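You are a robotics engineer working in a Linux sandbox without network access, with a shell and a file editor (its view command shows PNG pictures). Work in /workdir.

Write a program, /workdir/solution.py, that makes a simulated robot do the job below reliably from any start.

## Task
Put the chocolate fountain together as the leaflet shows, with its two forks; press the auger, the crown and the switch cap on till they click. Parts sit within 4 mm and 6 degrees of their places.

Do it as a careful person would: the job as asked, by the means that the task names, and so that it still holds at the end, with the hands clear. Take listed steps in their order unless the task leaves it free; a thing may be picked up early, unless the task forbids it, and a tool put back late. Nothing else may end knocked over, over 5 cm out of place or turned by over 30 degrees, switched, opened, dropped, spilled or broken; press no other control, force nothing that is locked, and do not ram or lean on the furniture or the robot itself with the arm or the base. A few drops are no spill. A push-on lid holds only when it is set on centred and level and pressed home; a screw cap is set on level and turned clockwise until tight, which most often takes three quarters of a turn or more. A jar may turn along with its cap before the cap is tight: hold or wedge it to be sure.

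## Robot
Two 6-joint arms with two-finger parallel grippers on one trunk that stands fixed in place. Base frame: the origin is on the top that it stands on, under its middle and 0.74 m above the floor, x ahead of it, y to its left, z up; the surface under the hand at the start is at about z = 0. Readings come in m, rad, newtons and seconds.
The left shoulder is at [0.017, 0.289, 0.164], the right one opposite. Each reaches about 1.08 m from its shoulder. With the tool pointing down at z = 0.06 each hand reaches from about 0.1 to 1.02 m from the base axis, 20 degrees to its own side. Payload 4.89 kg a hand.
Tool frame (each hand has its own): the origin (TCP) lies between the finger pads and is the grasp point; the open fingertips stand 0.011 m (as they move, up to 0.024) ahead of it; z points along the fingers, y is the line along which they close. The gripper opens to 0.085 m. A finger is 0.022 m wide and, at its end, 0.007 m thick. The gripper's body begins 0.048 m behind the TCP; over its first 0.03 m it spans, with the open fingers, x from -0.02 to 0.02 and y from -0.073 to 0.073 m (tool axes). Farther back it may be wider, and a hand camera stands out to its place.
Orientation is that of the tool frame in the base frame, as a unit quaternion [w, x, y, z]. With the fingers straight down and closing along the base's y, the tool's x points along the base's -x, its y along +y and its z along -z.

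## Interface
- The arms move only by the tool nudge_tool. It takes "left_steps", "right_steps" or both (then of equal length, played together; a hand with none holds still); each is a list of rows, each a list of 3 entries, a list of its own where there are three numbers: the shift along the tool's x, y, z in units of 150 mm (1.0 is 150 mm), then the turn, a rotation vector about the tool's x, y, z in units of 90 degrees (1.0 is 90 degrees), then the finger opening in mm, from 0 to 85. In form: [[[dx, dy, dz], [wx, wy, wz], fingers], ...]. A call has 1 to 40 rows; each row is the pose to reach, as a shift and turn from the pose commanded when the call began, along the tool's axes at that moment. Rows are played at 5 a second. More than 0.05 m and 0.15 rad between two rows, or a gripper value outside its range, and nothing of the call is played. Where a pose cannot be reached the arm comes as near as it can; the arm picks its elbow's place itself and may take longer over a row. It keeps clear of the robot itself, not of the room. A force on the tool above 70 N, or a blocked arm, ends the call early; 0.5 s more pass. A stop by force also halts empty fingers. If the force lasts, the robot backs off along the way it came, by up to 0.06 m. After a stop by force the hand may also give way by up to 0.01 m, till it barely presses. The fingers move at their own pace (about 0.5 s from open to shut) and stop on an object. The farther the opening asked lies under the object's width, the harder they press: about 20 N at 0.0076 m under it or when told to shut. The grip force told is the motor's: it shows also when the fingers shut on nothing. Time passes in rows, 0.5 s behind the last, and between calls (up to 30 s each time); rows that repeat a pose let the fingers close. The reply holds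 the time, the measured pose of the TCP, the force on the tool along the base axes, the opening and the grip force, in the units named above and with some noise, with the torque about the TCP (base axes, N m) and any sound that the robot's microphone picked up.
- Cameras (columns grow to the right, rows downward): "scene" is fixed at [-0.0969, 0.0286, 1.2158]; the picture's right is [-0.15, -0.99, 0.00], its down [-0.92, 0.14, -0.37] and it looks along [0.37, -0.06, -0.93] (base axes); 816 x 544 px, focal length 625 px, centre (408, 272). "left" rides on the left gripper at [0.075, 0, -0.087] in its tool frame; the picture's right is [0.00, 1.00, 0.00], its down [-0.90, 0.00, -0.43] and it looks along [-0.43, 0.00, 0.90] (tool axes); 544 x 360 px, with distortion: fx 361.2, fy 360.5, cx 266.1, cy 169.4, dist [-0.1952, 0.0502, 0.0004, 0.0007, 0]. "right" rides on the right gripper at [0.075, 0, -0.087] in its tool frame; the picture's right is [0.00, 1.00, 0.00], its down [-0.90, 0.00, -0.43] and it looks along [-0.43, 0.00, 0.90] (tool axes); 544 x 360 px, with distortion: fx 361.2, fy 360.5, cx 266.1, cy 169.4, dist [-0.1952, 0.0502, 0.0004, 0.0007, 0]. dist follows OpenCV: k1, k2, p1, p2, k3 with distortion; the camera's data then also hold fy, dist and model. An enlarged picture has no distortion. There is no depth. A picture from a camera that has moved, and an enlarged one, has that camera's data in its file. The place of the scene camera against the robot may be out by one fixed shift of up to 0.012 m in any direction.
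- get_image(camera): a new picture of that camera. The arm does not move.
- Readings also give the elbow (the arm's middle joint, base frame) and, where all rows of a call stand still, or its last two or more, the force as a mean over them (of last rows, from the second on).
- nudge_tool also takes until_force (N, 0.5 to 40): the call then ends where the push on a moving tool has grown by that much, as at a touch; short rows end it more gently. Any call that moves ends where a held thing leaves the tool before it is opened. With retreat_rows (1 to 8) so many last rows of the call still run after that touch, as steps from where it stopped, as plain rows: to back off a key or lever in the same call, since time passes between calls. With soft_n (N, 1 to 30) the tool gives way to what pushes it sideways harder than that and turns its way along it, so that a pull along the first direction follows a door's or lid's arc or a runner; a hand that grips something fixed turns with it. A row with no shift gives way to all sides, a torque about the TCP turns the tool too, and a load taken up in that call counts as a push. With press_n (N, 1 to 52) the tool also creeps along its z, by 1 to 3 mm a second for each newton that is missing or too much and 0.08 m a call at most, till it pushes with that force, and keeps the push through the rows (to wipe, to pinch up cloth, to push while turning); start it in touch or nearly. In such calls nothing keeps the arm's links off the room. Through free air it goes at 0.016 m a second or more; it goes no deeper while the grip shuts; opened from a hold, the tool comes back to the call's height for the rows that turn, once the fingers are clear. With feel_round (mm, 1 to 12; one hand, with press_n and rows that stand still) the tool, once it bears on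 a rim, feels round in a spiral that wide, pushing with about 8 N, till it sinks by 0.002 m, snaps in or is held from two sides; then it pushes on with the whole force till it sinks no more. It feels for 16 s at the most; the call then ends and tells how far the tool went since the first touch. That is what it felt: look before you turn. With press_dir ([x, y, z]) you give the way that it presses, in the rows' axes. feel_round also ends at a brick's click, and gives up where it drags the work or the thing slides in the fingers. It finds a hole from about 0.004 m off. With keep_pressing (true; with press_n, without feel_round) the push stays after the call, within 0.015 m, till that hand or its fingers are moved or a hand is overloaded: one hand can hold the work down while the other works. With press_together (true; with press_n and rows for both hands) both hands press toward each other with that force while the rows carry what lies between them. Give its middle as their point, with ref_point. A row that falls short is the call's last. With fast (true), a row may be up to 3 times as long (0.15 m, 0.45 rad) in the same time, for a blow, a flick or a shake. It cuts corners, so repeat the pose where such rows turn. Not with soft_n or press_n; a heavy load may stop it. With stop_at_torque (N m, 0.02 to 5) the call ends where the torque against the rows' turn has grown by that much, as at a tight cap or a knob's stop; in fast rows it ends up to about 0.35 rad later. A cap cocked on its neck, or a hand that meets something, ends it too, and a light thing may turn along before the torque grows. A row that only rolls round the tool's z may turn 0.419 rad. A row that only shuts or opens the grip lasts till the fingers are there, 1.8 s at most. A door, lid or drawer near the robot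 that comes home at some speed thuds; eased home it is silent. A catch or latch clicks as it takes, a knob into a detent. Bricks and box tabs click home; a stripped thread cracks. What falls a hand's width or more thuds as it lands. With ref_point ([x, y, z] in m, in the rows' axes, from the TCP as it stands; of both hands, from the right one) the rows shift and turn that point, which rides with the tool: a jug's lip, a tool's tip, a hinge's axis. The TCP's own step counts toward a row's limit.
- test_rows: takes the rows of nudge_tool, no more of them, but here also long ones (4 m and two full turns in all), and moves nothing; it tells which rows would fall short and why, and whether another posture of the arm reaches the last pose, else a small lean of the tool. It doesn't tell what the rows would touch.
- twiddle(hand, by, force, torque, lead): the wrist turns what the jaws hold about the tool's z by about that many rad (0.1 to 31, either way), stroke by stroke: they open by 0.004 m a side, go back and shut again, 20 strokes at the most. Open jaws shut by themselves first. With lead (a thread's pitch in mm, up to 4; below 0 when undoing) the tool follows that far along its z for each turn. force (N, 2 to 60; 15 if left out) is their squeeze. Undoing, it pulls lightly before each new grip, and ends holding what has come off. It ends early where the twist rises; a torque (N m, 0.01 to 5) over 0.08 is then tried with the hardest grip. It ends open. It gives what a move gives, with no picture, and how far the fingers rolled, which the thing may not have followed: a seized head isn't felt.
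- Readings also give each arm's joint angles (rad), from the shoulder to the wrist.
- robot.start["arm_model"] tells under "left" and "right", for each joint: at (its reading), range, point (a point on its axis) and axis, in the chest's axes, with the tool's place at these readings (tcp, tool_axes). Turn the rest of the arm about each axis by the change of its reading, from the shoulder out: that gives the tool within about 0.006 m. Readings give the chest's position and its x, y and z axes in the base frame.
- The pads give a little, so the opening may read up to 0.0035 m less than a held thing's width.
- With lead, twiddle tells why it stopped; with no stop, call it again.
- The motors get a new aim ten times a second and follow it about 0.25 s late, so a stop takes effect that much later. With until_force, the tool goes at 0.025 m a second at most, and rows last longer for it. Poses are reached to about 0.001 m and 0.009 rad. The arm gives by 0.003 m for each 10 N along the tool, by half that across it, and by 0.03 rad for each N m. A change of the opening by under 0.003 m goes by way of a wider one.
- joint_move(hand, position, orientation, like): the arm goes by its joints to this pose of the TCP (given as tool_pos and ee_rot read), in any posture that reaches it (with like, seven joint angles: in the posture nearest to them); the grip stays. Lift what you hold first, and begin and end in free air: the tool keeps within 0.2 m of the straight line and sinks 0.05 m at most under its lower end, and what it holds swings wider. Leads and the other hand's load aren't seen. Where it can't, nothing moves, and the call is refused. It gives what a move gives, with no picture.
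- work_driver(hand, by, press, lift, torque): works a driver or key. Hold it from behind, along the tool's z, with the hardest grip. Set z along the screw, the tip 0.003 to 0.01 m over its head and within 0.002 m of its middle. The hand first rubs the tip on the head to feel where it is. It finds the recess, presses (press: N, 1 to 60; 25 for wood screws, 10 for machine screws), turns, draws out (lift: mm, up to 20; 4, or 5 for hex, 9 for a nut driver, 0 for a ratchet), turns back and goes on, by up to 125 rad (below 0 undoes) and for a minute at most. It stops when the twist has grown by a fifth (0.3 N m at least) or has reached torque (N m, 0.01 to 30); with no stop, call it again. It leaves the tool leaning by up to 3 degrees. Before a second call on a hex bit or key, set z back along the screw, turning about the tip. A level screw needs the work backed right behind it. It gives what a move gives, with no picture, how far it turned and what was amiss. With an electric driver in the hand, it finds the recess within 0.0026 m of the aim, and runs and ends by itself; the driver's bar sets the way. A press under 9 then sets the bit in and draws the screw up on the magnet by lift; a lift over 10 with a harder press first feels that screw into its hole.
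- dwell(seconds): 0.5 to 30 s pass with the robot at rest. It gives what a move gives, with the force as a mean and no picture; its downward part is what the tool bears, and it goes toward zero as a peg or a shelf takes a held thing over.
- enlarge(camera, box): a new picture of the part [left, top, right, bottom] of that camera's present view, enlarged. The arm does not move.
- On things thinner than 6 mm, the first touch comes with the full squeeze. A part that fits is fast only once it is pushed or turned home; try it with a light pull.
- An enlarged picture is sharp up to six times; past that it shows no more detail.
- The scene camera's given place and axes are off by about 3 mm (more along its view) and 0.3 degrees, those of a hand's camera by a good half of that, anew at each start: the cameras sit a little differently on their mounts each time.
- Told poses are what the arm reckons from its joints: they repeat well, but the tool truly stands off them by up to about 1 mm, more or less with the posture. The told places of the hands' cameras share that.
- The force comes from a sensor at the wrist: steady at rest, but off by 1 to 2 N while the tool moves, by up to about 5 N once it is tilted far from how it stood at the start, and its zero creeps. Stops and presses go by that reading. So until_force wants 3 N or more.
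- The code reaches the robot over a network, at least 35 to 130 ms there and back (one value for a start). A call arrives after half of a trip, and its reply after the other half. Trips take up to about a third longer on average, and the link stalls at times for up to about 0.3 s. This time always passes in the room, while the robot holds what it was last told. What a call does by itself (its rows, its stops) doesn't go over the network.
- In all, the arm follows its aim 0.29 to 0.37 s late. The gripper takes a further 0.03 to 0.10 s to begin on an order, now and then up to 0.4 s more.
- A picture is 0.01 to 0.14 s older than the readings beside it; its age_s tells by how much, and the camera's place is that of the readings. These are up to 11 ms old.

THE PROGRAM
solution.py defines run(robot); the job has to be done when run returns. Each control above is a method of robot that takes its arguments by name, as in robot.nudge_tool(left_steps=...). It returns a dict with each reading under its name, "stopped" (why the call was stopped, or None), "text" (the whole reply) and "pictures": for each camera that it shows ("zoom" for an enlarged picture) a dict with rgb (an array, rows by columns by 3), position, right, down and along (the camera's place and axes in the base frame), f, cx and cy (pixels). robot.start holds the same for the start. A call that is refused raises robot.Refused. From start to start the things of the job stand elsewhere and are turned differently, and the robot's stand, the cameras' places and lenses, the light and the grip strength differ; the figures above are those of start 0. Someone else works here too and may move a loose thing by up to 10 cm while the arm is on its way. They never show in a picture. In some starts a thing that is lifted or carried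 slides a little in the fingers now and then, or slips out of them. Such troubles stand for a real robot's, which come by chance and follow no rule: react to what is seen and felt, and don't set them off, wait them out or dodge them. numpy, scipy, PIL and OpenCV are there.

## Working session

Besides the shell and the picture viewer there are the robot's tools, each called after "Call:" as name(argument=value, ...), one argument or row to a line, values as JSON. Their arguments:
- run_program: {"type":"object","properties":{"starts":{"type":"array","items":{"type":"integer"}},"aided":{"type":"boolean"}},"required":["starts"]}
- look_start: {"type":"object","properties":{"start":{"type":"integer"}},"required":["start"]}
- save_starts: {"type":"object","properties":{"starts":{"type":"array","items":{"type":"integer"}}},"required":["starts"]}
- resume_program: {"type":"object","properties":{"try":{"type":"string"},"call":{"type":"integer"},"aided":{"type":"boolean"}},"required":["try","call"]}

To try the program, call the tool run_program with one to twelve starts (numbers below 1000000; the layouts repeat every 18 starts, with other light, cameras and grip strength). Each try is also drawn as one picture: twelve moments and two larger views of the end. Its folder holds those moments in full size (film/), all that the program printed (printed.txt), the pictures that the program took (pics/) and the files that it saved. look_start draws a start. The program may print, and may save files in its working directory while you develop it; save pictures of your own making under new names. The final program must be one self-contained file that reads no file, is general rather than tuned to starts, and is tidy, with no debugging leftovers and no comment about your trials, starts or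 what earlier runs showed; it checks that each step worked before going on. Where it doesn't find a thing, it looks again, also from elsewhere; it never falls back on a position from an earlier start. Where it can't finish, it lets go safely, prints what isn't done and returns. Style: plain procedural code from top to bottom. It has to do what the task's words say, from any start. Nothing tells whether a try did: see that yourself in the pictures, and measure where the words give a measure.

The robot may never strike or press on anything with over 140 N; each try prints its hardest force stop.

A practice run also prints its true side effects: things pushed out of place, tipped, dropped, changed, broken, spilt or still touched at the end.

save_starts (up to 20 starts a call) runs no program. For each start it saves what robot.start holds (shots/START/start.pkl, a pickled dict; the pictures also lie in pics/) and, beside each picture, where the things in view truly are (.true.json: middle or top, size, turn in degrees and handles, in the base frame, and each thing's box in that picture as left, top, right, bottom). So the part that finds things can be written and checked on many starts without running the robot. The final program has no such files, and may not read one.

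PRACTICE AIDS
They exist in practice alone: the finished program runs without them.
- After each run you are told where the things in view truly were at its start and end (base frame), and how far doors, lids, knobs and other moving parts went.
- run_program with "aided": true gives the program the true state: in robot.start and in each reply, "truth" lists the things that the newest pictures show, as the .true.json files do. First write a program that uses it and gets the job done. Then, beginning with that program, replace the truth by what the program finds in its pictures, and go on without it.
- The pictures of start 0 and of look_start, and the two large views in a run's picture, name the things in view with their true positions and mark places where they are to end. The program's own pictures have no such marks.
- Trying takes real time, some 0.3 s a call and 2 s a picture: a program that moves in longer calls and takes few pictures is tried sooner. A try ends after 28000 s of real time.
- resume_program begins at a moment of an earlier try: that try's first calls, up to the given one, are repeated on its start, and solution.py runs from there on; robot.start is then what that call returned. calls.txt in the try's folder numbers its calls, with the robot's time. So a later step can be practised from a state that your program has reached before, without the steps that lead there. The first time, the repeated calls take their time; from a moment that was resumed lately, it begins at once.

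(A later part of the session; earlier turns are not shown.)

```bash
cd /workdir; cat src/20_robot.py src/30_motion.py
```

```text
# ---------------------------------------------------------------------------
# The robot's body and its clearances
# ---------------------------------------------------------------------------

SIDE = {"left": -1.0, "right": 1.0}
OTHER = {"left": "right", "right": "left"}
UPPER_ARM, FOREARM, WRIST_OFFSET, WRIST_LENGTH, TOOL_LENGTH = 0.425, 0.392, 0.134, 0.1, 0.242
JOINT_LOW = np.array([-2.85, -1.55, 0.25, -1.05, 0.35, -2.95])
JOINT_HIGH = np.array([2.85, 1.85, 2.78, 4.65, 2.8, 2.95])
TOOL_DOWN = np.diag([-1.0, 1.0, -1.0])
CAMERA_AT = np.array([0.075, 0.0, -0.087])
CAMERA_AXES = np.array([[0, 1, 0], [-0.9024, 0, -0.4308], [-0.4308, 0, 0.9024]])
WIDE_OPEN = 0.085

ARM_FOOT = {}   # hand: where its first two joint axes meet
NOW = {}        # the latest readings
WORLD = {}      # name: pose of everything that stands somewhere
HELD = {}       # hand: (name, pose in the tool's frame)
ASKED = {}      # hand: the finger opening last asked for
BIAS = {hand: np.zeros(3) for hand in SIDE}     # what each arm's told places are off by, near the fountain


def arm_frames(hand, joints):
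    """The arm's plane, its joints' places and the tool's pose, for rows of joint angles."""
    joints = np.atleast_2d(joints)
    yaw = SIDE[hand] * joints[:, 0]
    ahead = np.stack([np.cos(yaw), np.sin(yaw), 0 * yaw], -1)
    across = np.cross(UP, ahead)
    angles = np.cumsum(np.c_[joints[:, 1:3], np.pi / 2 - joints[:, 3]], axis=1).T[..., None]
    upper, fore, link = np.sin(angles) * ahead + np.cos(angles) * UP
    inward = SIDE[hand] * across
    elbow = ARM_FOOT[hand] + UPPER_ARM * upper
    wrist = elbow + FOREARM * fore
    z = np.cos(joints[:, 4:5]) * inward + np.sin(joints[:, 4:5]) * np.cross(across, link)
    x = -link * np.cos(joints[:, 5:6]) - SIDE[hand] * np.cross(z, link) * np.sin(joints[:, 5:6])
    place = wrist + WRIST_OFFSET * inward + WRIST_LENGTH * link + TOOL_LENGTH * z
    return inward, elbow, wrist, link, (place, np.stack([x, np.cross(z, x), z], -1))


def tool_poses(hand, joints):
    return arm_frames(hand, joints)[-1]


def solve_joints(hand, poses):
    """Joint angles with the elbow up; NaN where a pose is out of reach."""
    side, axes = SIDE[hand], np.reshape(poses[1], (-1, 3, 3))
    x, z = axes[..., 0], axes[..., 2]
    wrist = np.atleast_2d(poses[0]) - TOOL_LENGTH * z - ARM_FOOT[hand]
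    with np.errstate(invalid="ignore"):
        yaw = np.arctan2(wrist[:, 1], wrist[:, 0]) - np.arcsin(side * WRIST_OFFSET / np.hypot(*wrist[:, :2].T))
        ahead = np.stack([np.cos(yaw), np.sin(yaw), 0 * yaw], -1)
        across = np.cross(UP, ahead)
        link = unit(np.cross(z, across))
        wrist = wrist - WRIST_LENGTH * link
        out, up = np.sum(wrist * ahead, -1), wrist[:, 2]
        elbow = np.arccos((out ** 2 + up ** 2 - UPPER_ARM ** 2 - FOREARM ** 2) / (2 * UPPER_ARM * FOREARM))
        shoulder = np.arctan2(out, up) - np.arctan2(FOREARM * np.sin(elbow), UPPER_ARM + FOREARM * np.cos(elbow))
        pitch = shoulder + elbow - np.arctan2(-link[:, 2], np.sum(link * ahead, -1))
        swing = np.arccos(side * np.sum(z * across, -1))
        roll = np.arctan2(-side * np.sum(x * np.cross(z, link), -1), -np.sum(x * link, -1))
        joints = np.stack([side * yaw, shoulder, elbow, pitch, swing, roll], -1)
        joints[~np.all((joints > JOINT_LOW) & (joints < JOINT_HIGH), axis=1)] = np.nan
    return joints


def joints_now(hand):
    return np.delete(NOW[hand + "_joint angles"], 2)


def tool_now(hand):
    return NOW[hand + "_tool_pos"] + BIAS[hand], Rotation.from_quat(np.roll(NOW[hand + "_ee_rot"], -1)).as_matrix()


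def tip_reach(opening):
    """How far the fingertips stand ahead of the TCP."""
    return np.sqrt(0.0575 ** 2 - (opening / 2 - 0.0057) ** 2) - 0.0331


def finger_balls(opening):
    """The finger on the tool's +y side, as balls (x, y, z, radius) in mm."""
    face, tip = opening / 2 / MM, tip_reach(opening) / MM
    joint, pivot = np.array([face + 7.5, tip - 44.5]), np.array([13.2, -77.5])
    swing = 0.57 - np.arcsin((joint[0] - pivot[0]) / 57.5)
    crank = np.array([30.6, -83.5]) + 30 * np.array([np.cos(swing), np.sin(swing)])
    balls = [(x, face + 3.75, tip - 3.75 - 6 * k, 3.75) for x in (-7.3, 0, 7.3) for k in range(6)]
    balls += [(x, face + y, tip, 0) for x in (-11, -5.5, 0, 5.5, 11) for y in (0, 7.5)]
    balls += [(x, face, tip - z, 0) for x in (-11, 11) for z in (6, 12, 18)]
    balls += [(x, face + 9.5, tip - 10 - 8 * k, 4.7) for x in (-6, 6) for k in range(4)]
    balls += [(x, *at, 6) for x in (-13.5, -4.5, 4.5, 13.5) for at in np.linspace(joint, pivot, 7)]
    balls += [(x, *at, 8.5) for x in (-10, 0, 10) for at in np.linspace(joint + [15, -5], crank, 5)]
    return np.array(balls) * MM


@lru_cache(None)
def hand_balls(opening):
    balls = [(x, y, z, r) for x in (-7, 7) for y, z, r in ((-14, -59, 12), (0, -58, 12), (14, -59, 12),
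                                                         (-26, -75, 14), (26, -75, 14))]
    balls += [(27 * np.cos(a), 27 * np.sin(a), -102, 11) for a in np.arange(8) * np.pi / 4]
    balls += [(0, 0, -128, 39), (0, 0, -160, 41), (0, 0, -195, 41), (-40, 0, -88, 20), (-40, 0, -104, 20),
              (77, 0, -92, 21), (52, 0, -105, 12)]
    finger = finger_balls(opening)
    return np.r_[finger, finger * [1, -1, 1, 1], np.array(balls) * MM]


@lru_cache(None)
def part_balls(name):
    """Points on the outside of a part, in its own frame."""
    corners = PROFILES[PIECES[name][0][0]][:, :2]
    points = []
    for start, end in zip(corners, np.roll(corners, -1, 0)):
        for r, z in np.linspace(start, end, 1 + int(np.linalg.norm(end - start) / 0.02), endpoint=False):
            if r >= 0.6 * corners[:, 0].max() or z in (0, corners[:, 1].max()):
                angles = np.linspace(0, 2 * np.pi, 6 + int(r / 0.003), endpoint=False)
                points += [(r * np.cos(a), r * np.sin(a), z, 0) for a in angles]
    return np.array(points)


def placed(balls, poses):
    """Balls carried to each of a batch of poses."""
    centres = np.reshape(poses[0], (-1, 1, 3)) + balls[:, :3] @ np.reshape(poses[1], (-1, 3, 3)).transpose(0, 2, 1)
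    return np.concatenate([centres, np.broadcast_to(balls[:, 3:], (*centres.shape[:2], 1))], -1)


def arm_balls(hand, joints):
    """The links, from the foot (balls 0-2) by the shoulder (3-13) and the elbow (14-23) to the wrist."""
    inward, elbow, wrist, link, (_, axes) = arm_frames(hand, joints)
    foot = ARM_FOOT[hand] + 0 * elbow
    knuckle = wrist + WRIST_OFFSET * inward
    balls = [(foot - drop * UP, size) for drop, size in ((0.14, 0.077), (0.07, 0.064), (0, 0.064))]
    balls += [(foot + offset * inward, 0.062) for offset in (0.07, 0.12, 0.155)]
    balls += [(foot + share * (elbow - foot) + 0.138 * inward, 0.052) for share in np.linspace(0.11, 0.89, 8)]
    balls += [(elbow + offset * inward, 0.062) for offset in (0.15, 0.08, 0.015)]
    balls += [(elbow + share * (wrist - elbow) + 0.007 * inward, 0.043) for share in np.linspace(0.15, 0.88, 7)]
    balls += [(wrist + offset * inward, 0.045) for offset in (-0.01, 0.06, WRIST_OFFSET)]
    balls += [(knuckle + offset * link, 0.045) for offset in (-0.025, 0.05, WRIST_LENGTH)]
    balls += [(knuckle + WRIST_LENGTH * link - 0.025 * axes[..., 2], 0.045)]
    return np.stack([np.c_[centre, np.full(len(centre), size)] for centre, size in balls], 1)


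def hull_balls(hand, joints, load=None):
    """A few large balls round the hand and its load, for keeping off the robot itself."""
    balls = np.array([(0, 0, -190, 42), (0, 0, -150, 42), (0, 0, -110, 52), (77, 0, -92, 23), (-40, 0, -95, 25),
                      (0, 50, -72, 28), (0, -50, -72, 28), (0, 50, -38, 26), (0, -50, -38, 26), (0, 0, -60, 30),
                      (0, 42, 0, 20), (0, -42, 0, 20), (0, 0, 5, 25)]) * MM
    if load:
        balls = np.r_[balls, placed(part_balls(load[0])[::3], load[1])[0]]
    return placed(balls, tool_poses(hand, joints))


def ball_gap(one, other):
    gaps = np.linalg.norm(one[:, :, None, :3] - other[:, None, :, :3], axis=-1)
    return (gaps - one[:, :, None, 3] - other[:, None, :, 3]).min((1, 2))


@lru_cache(None)
def distance_table(piece):
    """Signed distance to a profile, over radius and height, in cells of a quarter millimetre."""
    corners = PROFILES[piece][:, :2]
    cells = (np.r_[corners, corners[:1]] + [0, 0.02]) / 0.00025
    inside = np.zeros(tuple(int(size) + 80 for size in cells.max(0)[::-1]), np.uint8)
    cv2.fillPoly(inside, [np.round(cells).astype(np.int32)], 1)
    outward, inward = (cv2.distanceTransform(mask, cv2.DIST_L2, cv2.DIST_MASK_PRECISE) for mask in (1 - inside, inside))
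    return (outward - inward) * 0.00025


def distance_to(name, pose, points):
    local = (points - pose[0]) @ pose[1]
    nearest = np.full(points.shape[:-1], 9.0)
    for planes in BODIES.get(name, ()):
        nearest = np.minimum(nearest, (local @ planes[:, :3].T - planes[:, 3]).max(-1))
    for piece, offset in PIECES.get(name, ()):
        table = distance_table(piece)
        out = np.hypot(local[..., 0] - offset[0], local[..., 1] - offset[1]) / 0.00025
        up = (local[..., 2] + 0.02) / 0.00025
        column, row = np.minimum(out, table.shape[1] - 1), np.clip(up, 0, table.shape[0] - 1)
        beyond = np.hypot(out - column, up - row) * 0.00025
        nearest = np.minimum(nearest, table[(row + 0.5).astype(int), (column + 0.5).astype(int)] + 0.9 * beyond)
    return nearest


def gap_to(things, balls, enough=0.05):
    """The least gap between each set of balls and the things, up to what is enough."""
    gaps = np.full(len(balls), enough)
    centres = balls[..., :3].mean(1)
    reach = (np.linalg.norm(balls[..., :3] - centres[:, None], axis=-1) + balls[..., 3]).max(1)
    for name, pose in things.items():
        near = np.flatnonzero(distance_to(name, pose, centres) - reach < gaps)
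        gap = distance_to(name, pose, balls[near, :, :3]) - balls[near, :, 3]
        gaps[near] = np.minimum(gaps[near], gap.min(1))
    return gaps


def world_without(*names):
    return {name: pose for name, pose in WORLD.items() if name not in names}


def gap_between_arms(hand, joints, other_joints, load=None):
    other = OTHER[hand]
    return ball_gap(np.concatenate([arm_balls(hand, joints), hull_balls(hand, joints, load)], 1),
                    np.concatenate([arm_balls(other, other_joints), hull_balls(other, other_joints, HELD.get(other))], 1))


def arm_gap(hand, joints, load=None):
    """How far the arm's links stay from the room, and its hand from its own links and the mast."""
    links, hull = arm_balls(hand, joints), hull_balls(hand, joints, load)
    own = np.minimum(ball_gap(hull, links[:, :22]), ball_gap(links[:, 24:], links[:, :14]))
    own = np.minimum(own, ball_gap(hull, arm_balls(OTHER[hand], joints_now(OTHER[hand]))[:, :3]))
    return np.minimum(np.minimum(own, gap_to({"mast": WORLD["mast"]}, hull)), gap_to(WORLD, links[:, 3:]))


def free_gap(hand, joints):
    """The least gap of the whole arm, with its load, to everything else."""
    load = HELD.get(hand)
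    balls = hand_balls(round(ASKED[hand], 3))
    if load:
        balls = np.r_[hand_balls(round(NOW[hand + "_opening"], 3)), placed(part_balls(load[0]), load[1])[0]]
    gaps = np.minimum(gap_to(WORLD, placed(balls, tool_poses(hand, joints))), arm_gap(hand, joints, load) - 0.005)
    return np.minimum(gaps, gap_between_arms(hand, joints, joints_now(OTHER[hand]), load) - 0.015)


# ---------------------------------------------------------------------------
# Moving
# ---------------------------------------------------------------------------

TRAVEL_GAP = 0.02


def rows_to(hand, poses):
    place, axes = tool_now(hand)
    shifts = (poses[0] - place) @ axes / 0.15
    turns = Rotation.from_matrix(axes.T @ poses[1]).as_rotvec() / (np.pi / 2)
    for k in range(1, len(turns)):
        if np.linalg.norm(turns[k] - turns[k - 1]) > 2:
            turns[k] -= 4 * unit(turns[k])
    return [[shift.tolist(), spin.tolist(), ASKED[hand] / MM] for shift, spin in zip(shifts, turns)]


def play(robot, hand, poses, **options):
    """Moves through the poses; tells why it was stopped, if it was."""
    heard = ""
    for first in range(0, len(poses[0]), 40):
        rows = rows_to(hand, (poses[0][first:first + 40], poses[1][first:first + 40]))
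        try:
            NOW.update(robot.nudge_tool(**{hand + "_steps": rows}, **options))
        except robot.Refused:
            NOW.update(text="", stopped="refused")
        heard += NOW["text"]
        if NOW["stopped"]:
            break
    NOW["text"] = heard
    return NOW["stopped"]


def line(start, end, step):
    """Poses from one to the other, without the first."""
    spin = Rotation.from_matrix(end[1] @ start[1].T).as_rotvec()
    count = int(np.ceil(max(np.linalg.norm(end[0] - start[0]), 0.3 * np.linalg.norm(spin), 1e-6) / step))
    shares = np.arange(1, count + 1)[:, None] / count
    return start[0] + shares * (end[0] - start[0]), turn(shares * spin) @ start[1]


def joined(*paths):
    return np.concatenate([path[0] for path in paths]), np.concatenate([path[1] for path in paths])


def picked(poses, index):
    return poses[0][index], poses[1][index]


def slide(robot, hand, goal, step=0.015, **options):
    path = line(tool_now(hand), goal, step)
    return play(robot, hand, joined(path, picked(path, [-1])), **options)


def settle(robot, hand, goal):
    """Goes to a near pose and takes out what is left of the error."""
    for _ in range(3):
        stopped = slide(robot, hand, goal)
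        place, axes = tool_now(hand)
        if stopped or (np.linalg.norm(place - goal[0]) < 0.3 * MM and np.abs(axes - goal[1]).max() < 0.003):
            break
    return stopped


def set_fingers(robot, hand, opening):
    ASKED[hand] = float(np.clip(opening, 0, WIDE_OPEN))
    NOW.update(robot.nudge_tool(**{hand + "_steps": [[[0, 0, 0], [0, 0, 0], ASKED[hand] / MM]] * 3}))


def joint_line(hand, corners):
    """Joint angles along straight legs between corners, about a centimetre of the hand apart."""
    legs = [corners[0][None]]
    for start, end in zip(corners, corners[1:]):
        count = 1 + int(np.abs(end - start) @ [60, 60, 45, 25, 25, 12])
        legs.append(np.linspace(start, end, count + 1)[1:])
    return np.concatenate(legs)


def raised(hand, joints, rise):
    place, axes = tool_poses(hand, joints)
    return solve_joints(hand, (place + rise * UP, axes))[0]


def ways(hand, start, goal):
    """Lists of corners worth trying, the low and short ones first."""
    yield [start, goal]
    low, high = tool_poses(hand, [start, goal])[0][:, 2]
    for level in np.arange(min(low, high) + 0.03, 0.5, 0.035):
        over_start, over_goal = raised(hand, start, max(level - low, 0)), raised(hand, goal, max(level - high, 0))
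        yield [start, over_start, over_goal, goal]
    for spread in np.linspace(0.15, 0.6, 60):
        over_start, over_goal = (raised(hand, end, RANDOM.uniform(0, 0.15)) for end in (start, goal))
        between = (over_start + over_goal) / 2 + RANDOM.normal(0, spread, 6) * [0.6, 0.6, 0.6, 0.8, 0.8, 1]
        yield [start, over_start, np.clip(between, JOINT_LOW, JOINT_HIGH), over_goal, goal]


def find_way(hand, goal):
    """A clear way; close to its ends it may be as tight as they are."""
    start = joints_now(hand)
    end_gaps = free_gap(hand, np.array([start, goal])) - 0.002
    for corners in ways(hand, start, goal):
        if not np.all(np.isfinite(corners)):
            continue
        way = joint_line(hand, corners)
        places = tool_poses(hand, way)[0]
        from_ends = np.linalg.norm(places[:, None] - places[[0, -1]], axis=-1)
        wanted = np.minimum((end_gaps + 0.15 * from_ends).min(1), TRAVEL_GAP)
        if all(np.all(free_gap(hand, way[part]) >= wanted[part]) for part in (slice(3, None, 6), slice(None))):
            yield way


def paced(hand, way, step):
    """Rows along a way, gathering speed at its start and easing off at its end."""
    places, axes = tool_poses(hand, way)
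    spins = Rotation.from_matrix(axes[1:] @ axes[:-1].transpose(0, 2, 1)).magnitude()
    length = np.r_[0, np.cumsum(np.maximum(np.linalg.norm(np.diff(places, axis=0), axis=1), 0.32 * spins) + 1e-6)]
    count = int(length[-1] / step) + 3
    speeds = np.minimum(1, 0.4 * np.minimum(np.arange(1, count + 1), np.arange(count, 0, -1)))
    marks = np.r_[np.cumsum(speeds) / speeds.sum(), 1] * length[-1]
    return tool_poses(hand, np.stack([np.interp(marks, length, angles) for angles in way.T], -1))


def reachable(robot, hand, poses):
    """Asks the robot whether it would follow these poses."""
    some = np.unique(np.linspace(0, len(poses[0]) - 1, 40).round().astype(int))
    try:
        return "fall short" not in robot.test_rows(**{hand + "_steps": rows_to(hand, picked(poses, some))})["text"]
    except robot.Refused:
        return False


def parking_places(hand):
    """Folded postures, turned to various sides."""
    places = np.array([[SIDE[hand] * np.radians(yaw), shoulder, elbow, shoulder + elbow, np.pi / 2, 0]
                       for shoulder, elbow in ((-0.55, 1.75), (-0.8, 1.6), (-0.35, 1.0))
                       for yaw in -SIDE[hand] * np.array([0, 20, 45, 75, -20, -45])])
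    return places[arm_gap(hand, places, HELD.get(hand)) > 0.03]


def best_parking(hand, postures, load=None):
    """Where the other arm leaves room for these postures (None if it can stay), and how much."""
    staying = gap_between_arms(hand, postures, joints_now(OTHER[hand]), load).min()
    if staying > 0.07:
        return None, staying
    places = parking_places(OTHER[hand])
    gaps = np.array([gap_between_arms(hand, postures, place, load).min() for place in places])
    best = np.argmax(np.minimum(gaps, 0.15) - 0.001 * np.arange(len(gaps)))
    return (places[best], gaps[best]) if gaps[best] > staying + 0.01 else (None, staying)


def make_way(robot, hand, postures, load=None):
    place, _ = best_parking(hand, postures, load)
    if place is not None and not follow(robot, OTHER[hand], place):
        follow(robot, hand, parking_places(hand)[0])
        follow(robot, OTHER[hand], place)


def follow(robot, hand, goal, then=None):
    """Takes a clear way to these joint angles, provided that the poses `then` can be reached from there."""
    for _, way in zip(range(3), find_way(hand, goal)):
        poses = paced(hand, way, 0.03 if hand in HELD else 0.042)
        if reachable(robot, hand, poses if then is None else joined(poses, then)):
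            stopped = play(robot, hand, poses)
            return not stopped and np.linalg.norm(tool_now(hand)[0] - poses[0][-1]) < 0.005
    return False


def travel(robot, hand, goal, then=None):
    """Moves the other arm aside if need be, and goes to these joint angles."""
    make_way(robot, hand, joint_line(hand, [joints_now(hand), goal])[::-4], HELD.get(hand))
    return follow(robot, hand, goal, then)
```

```bash
cd /workdir; cat src/40_vision.py
```

```text
# ---------------------------------------------------------------------------
# Pictures
# ---------------------------------------------------------------------------

MOUNT = {hand: np.zeros(6) for hand in SIDE}    # each camera's shift and turn off its told place
MOUNT_SLACK = np.array([1.5 * MM, 1.5 * MM, 2.5 * MM, 0.003, 0.003, 0.003])
WOOD = {}                                       # hand: the table's colour in its camera
BLANK = -1.0                                    # marks pixels that show a thing already known


def camera(view):
    error = MOUNT[view["hand"]]
    return view["position"] + error[:3] @ view["axes"] + BIAS[view["hand"]], turn(error[3:]).T @ view["axes"]


def project(view, points):
    """Columns, rows and depths."""
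    eye, axes = camera(view)
    local = (points - eye.astype(points.dtype)) @ axes.T.astype(points.dtype)
    depth = np.maximum(local[..., 2], 0.01)
    x, y = np.clip(local[..., 0] / depth, -3, 3), np.clip(local[..., 1] / depth, -3, 3)
    if "dist" in view:
        k1, k2, p1, p2, k3 = map(float, view["dist"])
        square = x * x + y * y
        gain = 1 + square * (k1 + square * (k2 + square * k3)) + 2 * (p1 * y + p2 * x)
        x, y = x * gain + p2 * square, y * gain + p1 * square
    return view["f"] * x + view["cx"], view.get("fy", view["f"]) * y + view["cy"], depth


def sample(image, columns, rows, blend=cv2.INTER_LINEAR):
    count = columns.size
    maps = np.zeros((2, -(-max(count, 1) // 1024) * 1024), np.float32)
    maps[:, :count] = columns.ravel(), rows.ravel()
    values = cv2.remap(image, *maps.reshape(2, -1, 1024), blend)
    return values.reshape(-1, *image.shape[2:])[:count].reshape(*columns.shape, *image.shape[2:])


def view_from(hand, picture):
    """A picture, with the depth at which the robot itself blocks each pixel."""
    view = dict(picture, hand=hand, axes=np.array([picture[key] for key in ("right", "down", "along")]), cache={})
    view["log"] = np.log(cv2.GaussianBlur(picture["rgb"].astype(np.float32), (0, 0), 0.7) + 10)
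    pole = [(-0.232 * rise, 0, 0.11 + rise, 0.024) for rise in np.arange(0, 0.7, 0.025)]
    balls = [pole, [(x, 0, 0.103, 0.036) for x in np.linspace(-0.09, 0.045, 6)], [(0, 0, 0.03, 0.058)]]
    for side in SIDE:
        balls += [placed(hand_balls(round(NOW[side + "_opening"], 3))[:-2], tool_now(side))[0] + [0, 0, 0, 0.8 * MM],
                  arm_balls(side, joints_now(side))[0] + [0, 0, 0, 0.008]]
    balls = np.concatenate(balls)
    columns, rows, depths = project(view, balls[:, :3])
    view["blocked"] = np.full(view["log"].shape[:2], 9.0, np.float32)
    for k in np.argsort(-depths):
        if depths[k] > balls[k, 3] + 0.02:
            cv2.circle(view["blocked"], (int(columns[k]), int(rows[k])), int(view["f"] * balls[k, 3] / depths[k]) + 1,
                       float(depths[k] - balls[k, 3]), -1)
    view["blocked"][[0, 1, -2, -1]] = view["blocked"][:, [0, 1, -2, -1]] = 0
    return view


def unexplained(views, things):
    """The pictures with these things blanked out."""
    blanked = []
    for view in views:
        blocked, (eye, axes) = cv2.erode(view["blocked"], np.ones((7, 7))), camera(view)
        for name, pose in things.items():
            for points in cover_points(name):
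                points = pose[0] + points @ pose[1].T
                local = (points - eye) @ axes.T
                ahead = np.hypot(local[:, 0], local[:, 1]) < 1.6 * local[:, 2]
                if ahead.sum() > 2:
                    hull = cv2.convexHull(np.int32(np.stack(project(view, points[ahead])[:2], -1)))
                    cv2.fillConvexPoly(blocked, hull, BLANK)
                    cv2.polylines(blocked, [hull], True, BLANK, 1 + int(0.005 * view["f"] / np.median(local[ahead, 2])))
        blanked.append(dict(view, blocked=blocked))
    return blanked


@lru_cache(None)
def cover_points(name):
    """Sets of points whose outlines cover a thing in a picture."""
    if name == "base":
        return [grid(np.linspace(-0.07, 0.07, 8), np.linspace(-0.13, 0.13, 12), 0.013)] + [
            part_balls(piece)[:, :3] + offset for piece, offset in PIECES[name]]
    if name == "leaflet":
        return [np.concatenate([grid(np.zeros(1), np.linspace(-1, 1, 15) * LEAFLET_HALF) + share * LEAFLET_SIDE
                                for share in np.linspace(0, 1, 12)])]
    if name.endswith("wall"):
        along = EYE[1] if name == "back wall" else EYE[0]
        return [np.array([(start + run) * along + rise * UP for run in (0, 0.05, 0.1) for rise in np.arange(0, 0.6, 0.04)])
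                for start in np.arange(-1, 1, 0.1)]
    return [part_balls(name)[:, :3]] if name in PIECES else []


def in_sight(view, columns, rows, depths):
    return depths < sample(view["blocked"], columns, rows, cv2.INTER_NEAREST)


def shades(pixels):
    """Redness, greenness and brightness."""
    red, green, blue = np.moveaxis(pixels, -1, 0)
    return np.stack([red - blue, green - (red + blue) / 2, green], -1)


def learn_wood(hand, views):
    pixels = shades(np.concatenate([view["log"][view["blocked"] > 1][::7] for view in views if view["hand"] == hand]))
    wood = (pixels[:, 0] > np.percentile(pixels[:, 0], 40)) & (abs(pixels[:, 1] - np.median(pixels[:, 1])) < 0.1)
    WOOD[hand] = np.median(pixels[wood], 0)


def colour_map(view, colour):
    """How much each pixel looks like this colour, from 0 to 1."""
    if colour not in view["cache"]:
        redness, greenness, brightness = np.moveaxis(shades(view["log"]) - WOOD[view["hand"]], -1, 0)
        plain = (0.15 - abs(greenness)) / 0.1
        contrast = cv2.blur(abs(brightness - cv2.blur(brightness, (9, 9))), (5, 5))
        evidence = {"wood": [(redness + 0.22) / 0.1],
                    "pale": [(-0.16 - redness) / 0.14, plain],
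                    "shiny": [np.maximum((-0.16 - redness) / 0.14, (contrast - 0.1) / 0.08), plain],
                    "cream": [(-0.12 - redness) / 0.1, (brightness + 0.1) / 0.3, plain],
                    "white": [(-0.24 - redness) / 0.14, (brightness + 0.2) / 0.3, plain],
                    "black": [(-0.22 - redness) / 0.14, (0.2 - brightness) / 0.4, plain],
                    "red": [(-0.14 - greenness) / 0.1],
                    "green": [(greenness - 0.1) / 0.1, (0.2 - redness) / 0.2],
                    "yellow": [(greenness - 0.12) / 0.1, (redness - 0.25) / 0.2]}[colour]
        view["cache"][colour] = np.clip(0.5 + np.min(evidence, 0), 0, 1).astype(np.float32)
    return view["cache"][colour]


def edge_map(view, blur):
    """The edges' directions as doubled angles, of length 1 at a strong edge; the blur is in pixels."""
    if blur not in view["cache"]:
        smooth = cv2.GaussianBlur(view["log"], (0, 0), 0.5 * blur)
        dx, dy = (cv2.Sobel(smooth, cv2.CV_32F, k, 1 - k) / 8 for k in (1, 0))
        xx, yy, xy = ((a * b).sum(-1) for a, b in ((dx, dx), (dy, dy), (dx, dy)))
        field = np.dstack([xx - yy, 2 * xy]) / (xx + yy + (0.1 / (1 + blur)) ** 2)[..., None]
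        view["cache"][blur] = cv2.GaussianBlur(field, (0, 0), 0.5 * blur)
    return view["cache"][blur]


# ---------------------------------------------------------------------------
# Outlines, and fitting them to pictures
# ---------------------------------------------------------------------------

COLOURS = {"cap": "black", "basin": "pale", "auger": "white", "tower": "shiny", "large tier": "cream",
           "middle tier": "cream", "small tier": "cream", "crown": "shiny", "green fork": "green",
           "yellow fork": "yellow", "motor": "red", "switch": "pale", "base": "red", "leaflet": "white",
           "board": "wood", "back wall": "pale", "side wall": "pale"}

# Things with straight edges: lines of corners along these, and points on their face.
LEAFLET_SIDE = np.array([LEAFLET_DEPTH, 0, LEAFLET_HEIGHT])
STRAIGHT = {
    "leaflet": ([[0.6 * LEAFLET_SIDE + [0, LEAFLET_HALF, 0], [0, LEAFLET_HALF, 0.002], [0, -LEAFLET_HALF, 0.002],
                  0.6 * LEAFLET_SIDE - [0, LEAFLET_HALF, 0]]],
                [[0.004, y, 0.008] for y in np.linspace(-0.2, 0.2, 12)]),
    "board": ([[[x, y, BOARD_TOP] for x, y in BOARD_HALF * [[1, 1], [1, -1], [-1, -1], [-1, 1], [1, 1]]]],
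              [[0, 0.3, BOARD_TOP], [0, -0.3, BOARD_TOP]]),
    "back wall": ([[[0, -0.55, 0], [0, 0.55, 0]]], [[0, y, 0.025] for y in np.linspace(-0.55, 0.55, 12)]),
    "side wall": ([[[-0.25, 0, 0], [0.3, 0, 0]]], [[x, 0, 0.025] for x in np.linspace(-0.25, 0.3, 12)]),
}


def hidden_by(corners, points, eye):
    """Whether a round body stands between points and the eye, all in its own frame."""
    ray = unit(eye - points)
    climb = np.where(abs(ray[:, 2:]) < 1e-5, 1e-5, ray[:, 2:])
    (r, z), (dr, dz) = corners[:, :2].T, (np.roll(corners, -1, 0) - corners)[:, :2].T
    slope = (ray[:, :2] / climb)[:, None]
    start, along = points[:, None, :2] + slope * (z - points[:, 2:])[..., None], slope * dz[:, None]
    a, b, c = (along ** 2).sum(-1) - dr ** 2, (start * along).sum(-1) - r * dr, (start ** 2).sum(-1) - r ** 2
    with np.errstate(invalid="ignore", divide="ignore"):
        shares = (-b + np.sqrt(b * b - a * c) * [[[1]], [[-1]]]) / a
        return ((shares >= 0) & (shares <= 1) & ((z + shares * dz - points[:, 2:]) / climb > 0.5 * MM)).any((0, 2))


def round_outline(piece, eye):
    """The rims and flanks of a round piece as seen from an eye in its frame: points, tangents and weights."""
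    corners = PROFILES[piece]
    bearing, distance = np.arctan2(eye[1], eye[0]), max(np.hypot(*eye[:2]), 1e-6)
    found = []
    sides = (np.roll(corners, -1, 0) - corners)[:, :2]
    for (r, z, weight), (dr, dz), (dr_before, dz_before) in zip(corners, sides, np.roll(sides, 1, 0)):
        if weight:
            angles = bearing + np.linspace(0, 2 * np.pi, 30 + int(r / MM), endpoint=False)
            x, y = np.cos(angles), np.sin(angles)
            out, up = x * eye[0] + y * eye[1] - r, eye[2] - z
            shows = (weight > 0) | ((out * dz - up * dr) * (out * dz_before - up * dr_before) < 0)
            found.append(np.c_[r * x, r * y, z + 0 * x, -y, x, 0 * x, abs(weight) * np.sqrt(r) * 12 / len(x) * shows][shows])
        if abs(dz) > 2 * MM and r > 0 and abs(r + (eye[2] - z) * dr / dz) < distance:
            length = np.hypot(dr, dz)
            count = 1 + int(length / 0.003)
            shares = (np.arange(count) + 0.5)[:, None] / count
            for angle in bearing + np.array([1, -1]) * np.arccos((r + (eye[2] - z) * dr / dz) / distance):
                spoke = np.array([np.cos(angle), np.sin(angle), 0])
                flank = dr * spoke + dz * UP
                found.append(np.c_[r * spoke + z * UP + shares * flank, np.tile(flank / length, (count, 1)),
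                                   np.full(count, 10 * length / count)])
    found = np.concatenate(found)
    found[:, 6] *= np.linalg.norm(np.cross(found[:, 3:6], unit(eye - found[:, :3])), axis=1)
    return found[~hidden_by(corners, found[:, :3], eye)]


def straight_outline(name):
    found = []
    for corners in np.array(STRAIGHT[name][0], float):
        for start, end in zip(corners, corners[1:]):
            points = np.linspace(start, end, int(np.linalg.norm(end - start) / 0.012))[1:-1]
            found.append(np.c_[points, np.tile(unit(end - start), (len(points), 1)), np.ones(len(points))])
    return np.concatenate(found)


def outline(name, pose, eye):
    local_eye = (eye - pose[0]) @ pose[1]
    found = np.concatenate([straight_outline(name)] if name in STRAIGHT else
                           [round_outline(piece, local_eye - offset) + np.r_[offset, 0, 0, 0, 0]
                            for piece, offset in PIECES[name]])
    return pose[0] + found[:, :3] @ pose[1].T, found[:, 3:6] @ pose[1].T, found[:, 6]


def unobstructed(points, eye, things):
    """Whether the lines of sight pass the things."""
    clear = np.ones(len(points), bool)
    for name, pose in things.items():
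        local, local_eye = (points - pose[0]) @ pose[1], (eye - pose[0]) @ pose[1]
        for planes in BODIES.get(name, ()):
            here, there = (ends @ planes[:, :3].T - planes[:, 3] + 2.5 * MM for ends in (local, local_eye))
            shares = here / np.where(here == there, 1e-9, here - there)
            clear &= np.where(here > there, shares, 0).max(1) >= np.where(here > there, 1, np.minimum(shares, 1)).min(1)
        for piece, offset in PIECES.get(name, ()):
            centre = offset + height(piece) / 2 * UP - local
            near = np.linalg.norm(np.cross(centre, unit(local_eye - local)), axis=1) < np.hypot(radius(piece), height(piece) / 2)
            if near.any():
                clear[near] &= ~hidden_by(PROFILES[piece], local[near] - offset, local_eye - offset)
    return clear


def evenly(rows, weights, count):
    marks = np.cumsum(weights)
    return rows[np.searchsorted(marks, (np.arange(count) + 0.5) / count * marks[-1])]


@lru_cache(None)
def templates(piece):
    """Edge points, their tangents and surface points, for eyes 0, 4, ... 180 degrees off the axis toward x."""
    corners = PROFILES[piece]
    skin = []
    for start, end in zip(corners[:, :2], np.roll(corners[:, :2], -1, 0)):
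        count = 1 + int(np.linalg.norm(end - start) * (start[0] + end[0]) / 2 / radius(piece) * 1500)
        r, z = (start + RANDOM.uniform(0.15, 0.85, (count, 1)) * (end - start)).T
        angles = RANDOM.uniform(0, 2 * np.pi, count)
        dr, dz = unit(end - start)
        skin.append(np.c_[r * np.cos(angles), r * np.sin(angles), z, dz * np.cos(angles), dz * np.sin(angles),
                          np.full(count, -dr)])
    skin = np.concatenate(skin)
    edges, faces = [], []
    for angle in np.radians(np.arange(0, 181, 4)):
        toward = np.array([np.sin(angle), 0, np.cos(angle)])
        eye = 0.35 * toward + height(piece) / 2 * UP
        found = round_outline(piece, eye)
        edges.append(evenly(found[:, :6], found[:, 6], 72))
        faces.append(evenly(skin[:, :3], abs(skin[:, 3:] @ toward) * ~hidden_by(corners, skin[:, :3], eye), 24))
    return np.float32(edges), np.float32(faces)


def posed_templates(name, poses, eye, every):
    """Edge points, tangents and surface points in the room, for a batch of poses."""
    places, axes = poses
    if name in STRAIGHT:
        edges, faces = straight_outline(name)[None, ::every], np.array(STRAIGHT[name][1])[None]
    else:
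        z, toward = axes[..., 2], unit(eye - middle(name, poses))
        y = unit(np.cross(z, toward) + 1e-7)
        axes = np.stack([np.cross(y, z), y, z], -1)
        index = np.round(degrees_between(z, toward) / 4).astype(int)
        edges, faces = (table[:, ::every][index] for table in templates(PIECES[name][0][0]))
    places, axes = np.float32(places[:, None]), np.float32(axes.transpose(0, 2, 1))
    return places + np.float32(edges[..., :3]) @ axes, np.float32(edges[..., 3:6]) @ axes, places + np.float32(faces) @ axes


def rate(name, poses, views, grain, every=1):
    """How well each pose agrees with the pictures' edges and colours, at a coarseness in metres."""
    if name == "base":
        return sum(rate(piece, (poses[0] + poses[1] @ offset, poses[1]), views, grain, every)
                   for piece, offset in PIECES[name]) / len(PIECES[name])
    sums = np.zeros((4, len(poses[0])))
    for view in views:
        columns, rows, depths = project(view, poses[0])
        margin = 9999 if name in STRAIGHT else view["f"] * 0.1 / depths
        high, wide = np.array(view["blocked"].shape) / 2
        near = np.flatnonzero((abs(columns - wide) < wide + margin) & (abs(rows - high) < high + margin))
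        if not len(near):
            continue
        blur = float(2 ** np.clip(np.round(np.log2(grain * view["f"] / np.median(depths[near]))), 0, 4))
        for batch in np.array_split(near, 1 + len(near) // 4000):
            points, tangents, faces = posed_templates(name, picked(poses, batch), camera(view)[0], every)
            at, ahead, on_face = project(view, points), project(view, points + tangents * MM), project(view, faces)
            du, dv = ahead[0] - at[0], ahead[1] - at[1]
            field, seen = sample(edge_map(view, blur), *at[:2]), in_sight(view, *at)
            agree = (field[..., 0] * (dv * dv - du * du) - field[..., 1] * 2 * du * dv) / (du * du + dv * dv + 1e-9)
            face_seen = in_sight(view, *on_face)
            tint = sample(colour_map(view, COLOURS[name]), *on_face[:2]) if name in COLOURS else 1
            counted = seen + 0.5 * (sample(view["blocked"], *at[:2], cv2.INTER_NEAREST) == BLANK)
            sums[:, batch] += (agree * seen).mean(1), counted.mean(1), (tint * face_seen).mean(1), face_seen.mean(1)
    return sums[0] / (sums[1] + 0.1 + 0.07 * len(views)) * (0.25 + 0.75 * sums[2] / (sums[3] + 0.01))


def slack(shift, lean=0.0, spin=0.0, axes=EYE):
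    """How far a pose may be off, as columns of (shift, turn); the angles are in degrees."""
    sizes = np.r_[np.ones(3) * shift, np.radians(np.r_[np.ones(2) * lean, spin])]
    return np.kron(np.eye(2), axes) * sizes


def nudged(pose, change, pivot):
    spin = turn(change[..., 3:])
    return pivot + change[..., :3] + spin @ (pose[0] - pivot), spin @ pose[1]


def pivot_of(name, pose):
    return middle(name, pose) if name in PIECES else pose[0]


def climb(name, pose, views, freedom, grains, pivot=None):
    """Random search round a pose, ever finer; gives the best pose and its rating."""
    pivot = pivot_of(name, pose) if pivot is None else pivot
    best, spread = np.zeros(6), np.eye(6)
    for grain in np.repeat(grains, 2):
        tries = best + np.r_[np.zeros((1, 6)), RANDOM.normal(size=(250, 6)) @ spread]
        ratings = rate(name, nudged(pose, tries @ freedom.T, pivot), views, grain)
        order = np.argsort(0.004 * (tries ** 2).sum(1) - ratings)[:25]
        best, spread = tries[order[:4]].mean(0), (tries[order] - tries[order].mean(0)).T
        spread = np.linalg.cholesky(spread @ spread.T / 25 + 1e-4 * np.eye(6)).T
    return nudged(pose, freedom @ best, pivot), ratings[order[0]]


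def edges_across(name, pose, view, reach, things):
    """Looks across the outline; gives its points, normals and weights, and the offsets and strengths of edges."""
    eye = camera(view)[0]
    points, tangents, weights = outline(name, pose, eye)
    keep = in_sight(view, *project(view, points))
    share = weights[keep].sum() / weights.sum()
    if share < 0.15:
        return None
    keep[keep] = unobstructed(points[keep], eye, things)
    if keep.sum() < 12:
        return None
    points, tangents, weights = points[keep], tangents[keep], weights[keep] / weights.sum()
    normals = unit(np.cross(tangents, points - eye))
    pixel = np.median(project(view, points)[2]) / view["f"]
    step = max(0.6 * pixel, 0.08 * MM)
    offsets = np.arange(-int(reach / step) - 6, int(reach / step) + 7) * step
    grid = (points[:, None, None] + offsets[:, None, None] * normals[:, None, None]
            + np.linspace(-1, 1, 5)[:, None] * min(3 * pixel, 1.2 * MM) * tangents[:, None, None])
    values = sample(view["log"], *project(view, grid)[:2]).mean(2)
    slopes = np.linalg.norm(values[:, 3:] - values[:, :-3], axis=-1)
    before, here, after = slopes[:, :-2], slopes[:, 1:-1], slopes[:, 2:]
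    peaks = (here > before) & (here >= after)
    where = offsets[2:-3] + step * (0.5 + (after - before) / np.maximum(4 * here - 2 * before - 2 * after, 1e-9))
    return points, normals, weights, np.where(peaks, where, 1.0), peaks * here ** 2 / (here ** 2 + 0.07 ** 2), pixel


def mount_gains(view, points, normals):
    """How far points seem to move along the normals for each unit of the camera mount's slack."""
    eye, axes = camera(view)
    return np.c_[normals @ axes.T, np.cross(points - eye, normals) @ axes.T] * -MOUNT_SLACK


def fit(name, pose, views, freedom, pivot=None, calibrate=None):
    """Least squares on the nearest edges; gives the pose and the share of the outline that lies on edges.

    Each picture may be a little off by itself.  With `calibrate` (a hand), that camera's mount is fitted as well."""
    pivot = pivot_of(name, pose) if pivot is None else pivot
    things = {**WORLD, **{held: compose(tool_now(hand), grip) for hand, (held, grip) in HELD.items()}}
    things = {other: things[other] for other in things
              if other not in (name, "table", "back wall", "side wall") and name not in dict(PIECES.get(other, ()))}
    sights = [pivot - camera(view)[0] for view in views]
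    wobbles = [frame_along(unit(sight)) * [0.3 * MM * (len(views) > 1), 0.3 * MM * (len(views) > 1),
                                           0.1 * MM / radius(name) * np.linalg.norm(sight) * (not calibrate)]
               for sight in sights]
    solution, fitted, quality = np.zeros(12 + 3 * len(views)), pose, 0.0
    if calibrate:
        solution[6:12] = MOUNT[calibrate] / MOUNT_SLACK
    for reach in (2 * MM, 1 * MM, 0.6 * MM):
        found = []
        for k, (view, wobble) in enumerate(zip(views, wobbles)):
            own = slice(12 + 3 * k, 15 + 3 * k)
            edges = edges_across(name, (fitted[0] + wobble @ solution[own], fitted[1]), view, reach, things)
            if edges:
                points, normals, *rest = edges
                gains = np.zeros((len(points), len(solution)))
                gains[:, :6] = np.c_[normals, np.cross(points - pivot, normals)] @ freedom
                gains[:, 6:12] = mount_gains(view, points, normals) * bool(calibrate)
                gains[:, own] = normals @ wobble
                found.append((gains, gains @ solution, *rest))
        if not found:
            return pose, 0.0
        for width in reach * np.array([0.6, 0.5, 0.4, 0.3, 0.3]):
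            matrix, pull, matched = np.eye(len(solution)), np.zeros(len(solution)), np.zeros(2)
            for gains, before, weights, where, strengths, pixel in found:
                wanted = where + before[:, None]
                votes = strengths * np.exp(-0.5 * ((wanted - (gains @ solution)[:, None]) / np.hypot(width, pixel / 2)) ** 2)
                trust = 40 * weights / (votes.sum(1) + 0.15) / ((0.25 * MM) ** 2 + pixel ** 2 / 4)
                matrix += gains.T @ (gains * (trust * votes.sum(1))[:, None])
                pull += gains.T @ (trust * (votes * wanted).sum(1))
                matched += weights @ votes.max(1), weights.sum()
            solution, quality = np.linalg.solve(matrix, pull), matched[0] / (matched[1] + 0.05)
        fitted = nudged(pose, freedom @ solution[:6], pivot)
        if calibrate:
            MOUNT[calibrate] = solution[6:12] * MOUNT_SLACK
    return fitted, quality
```

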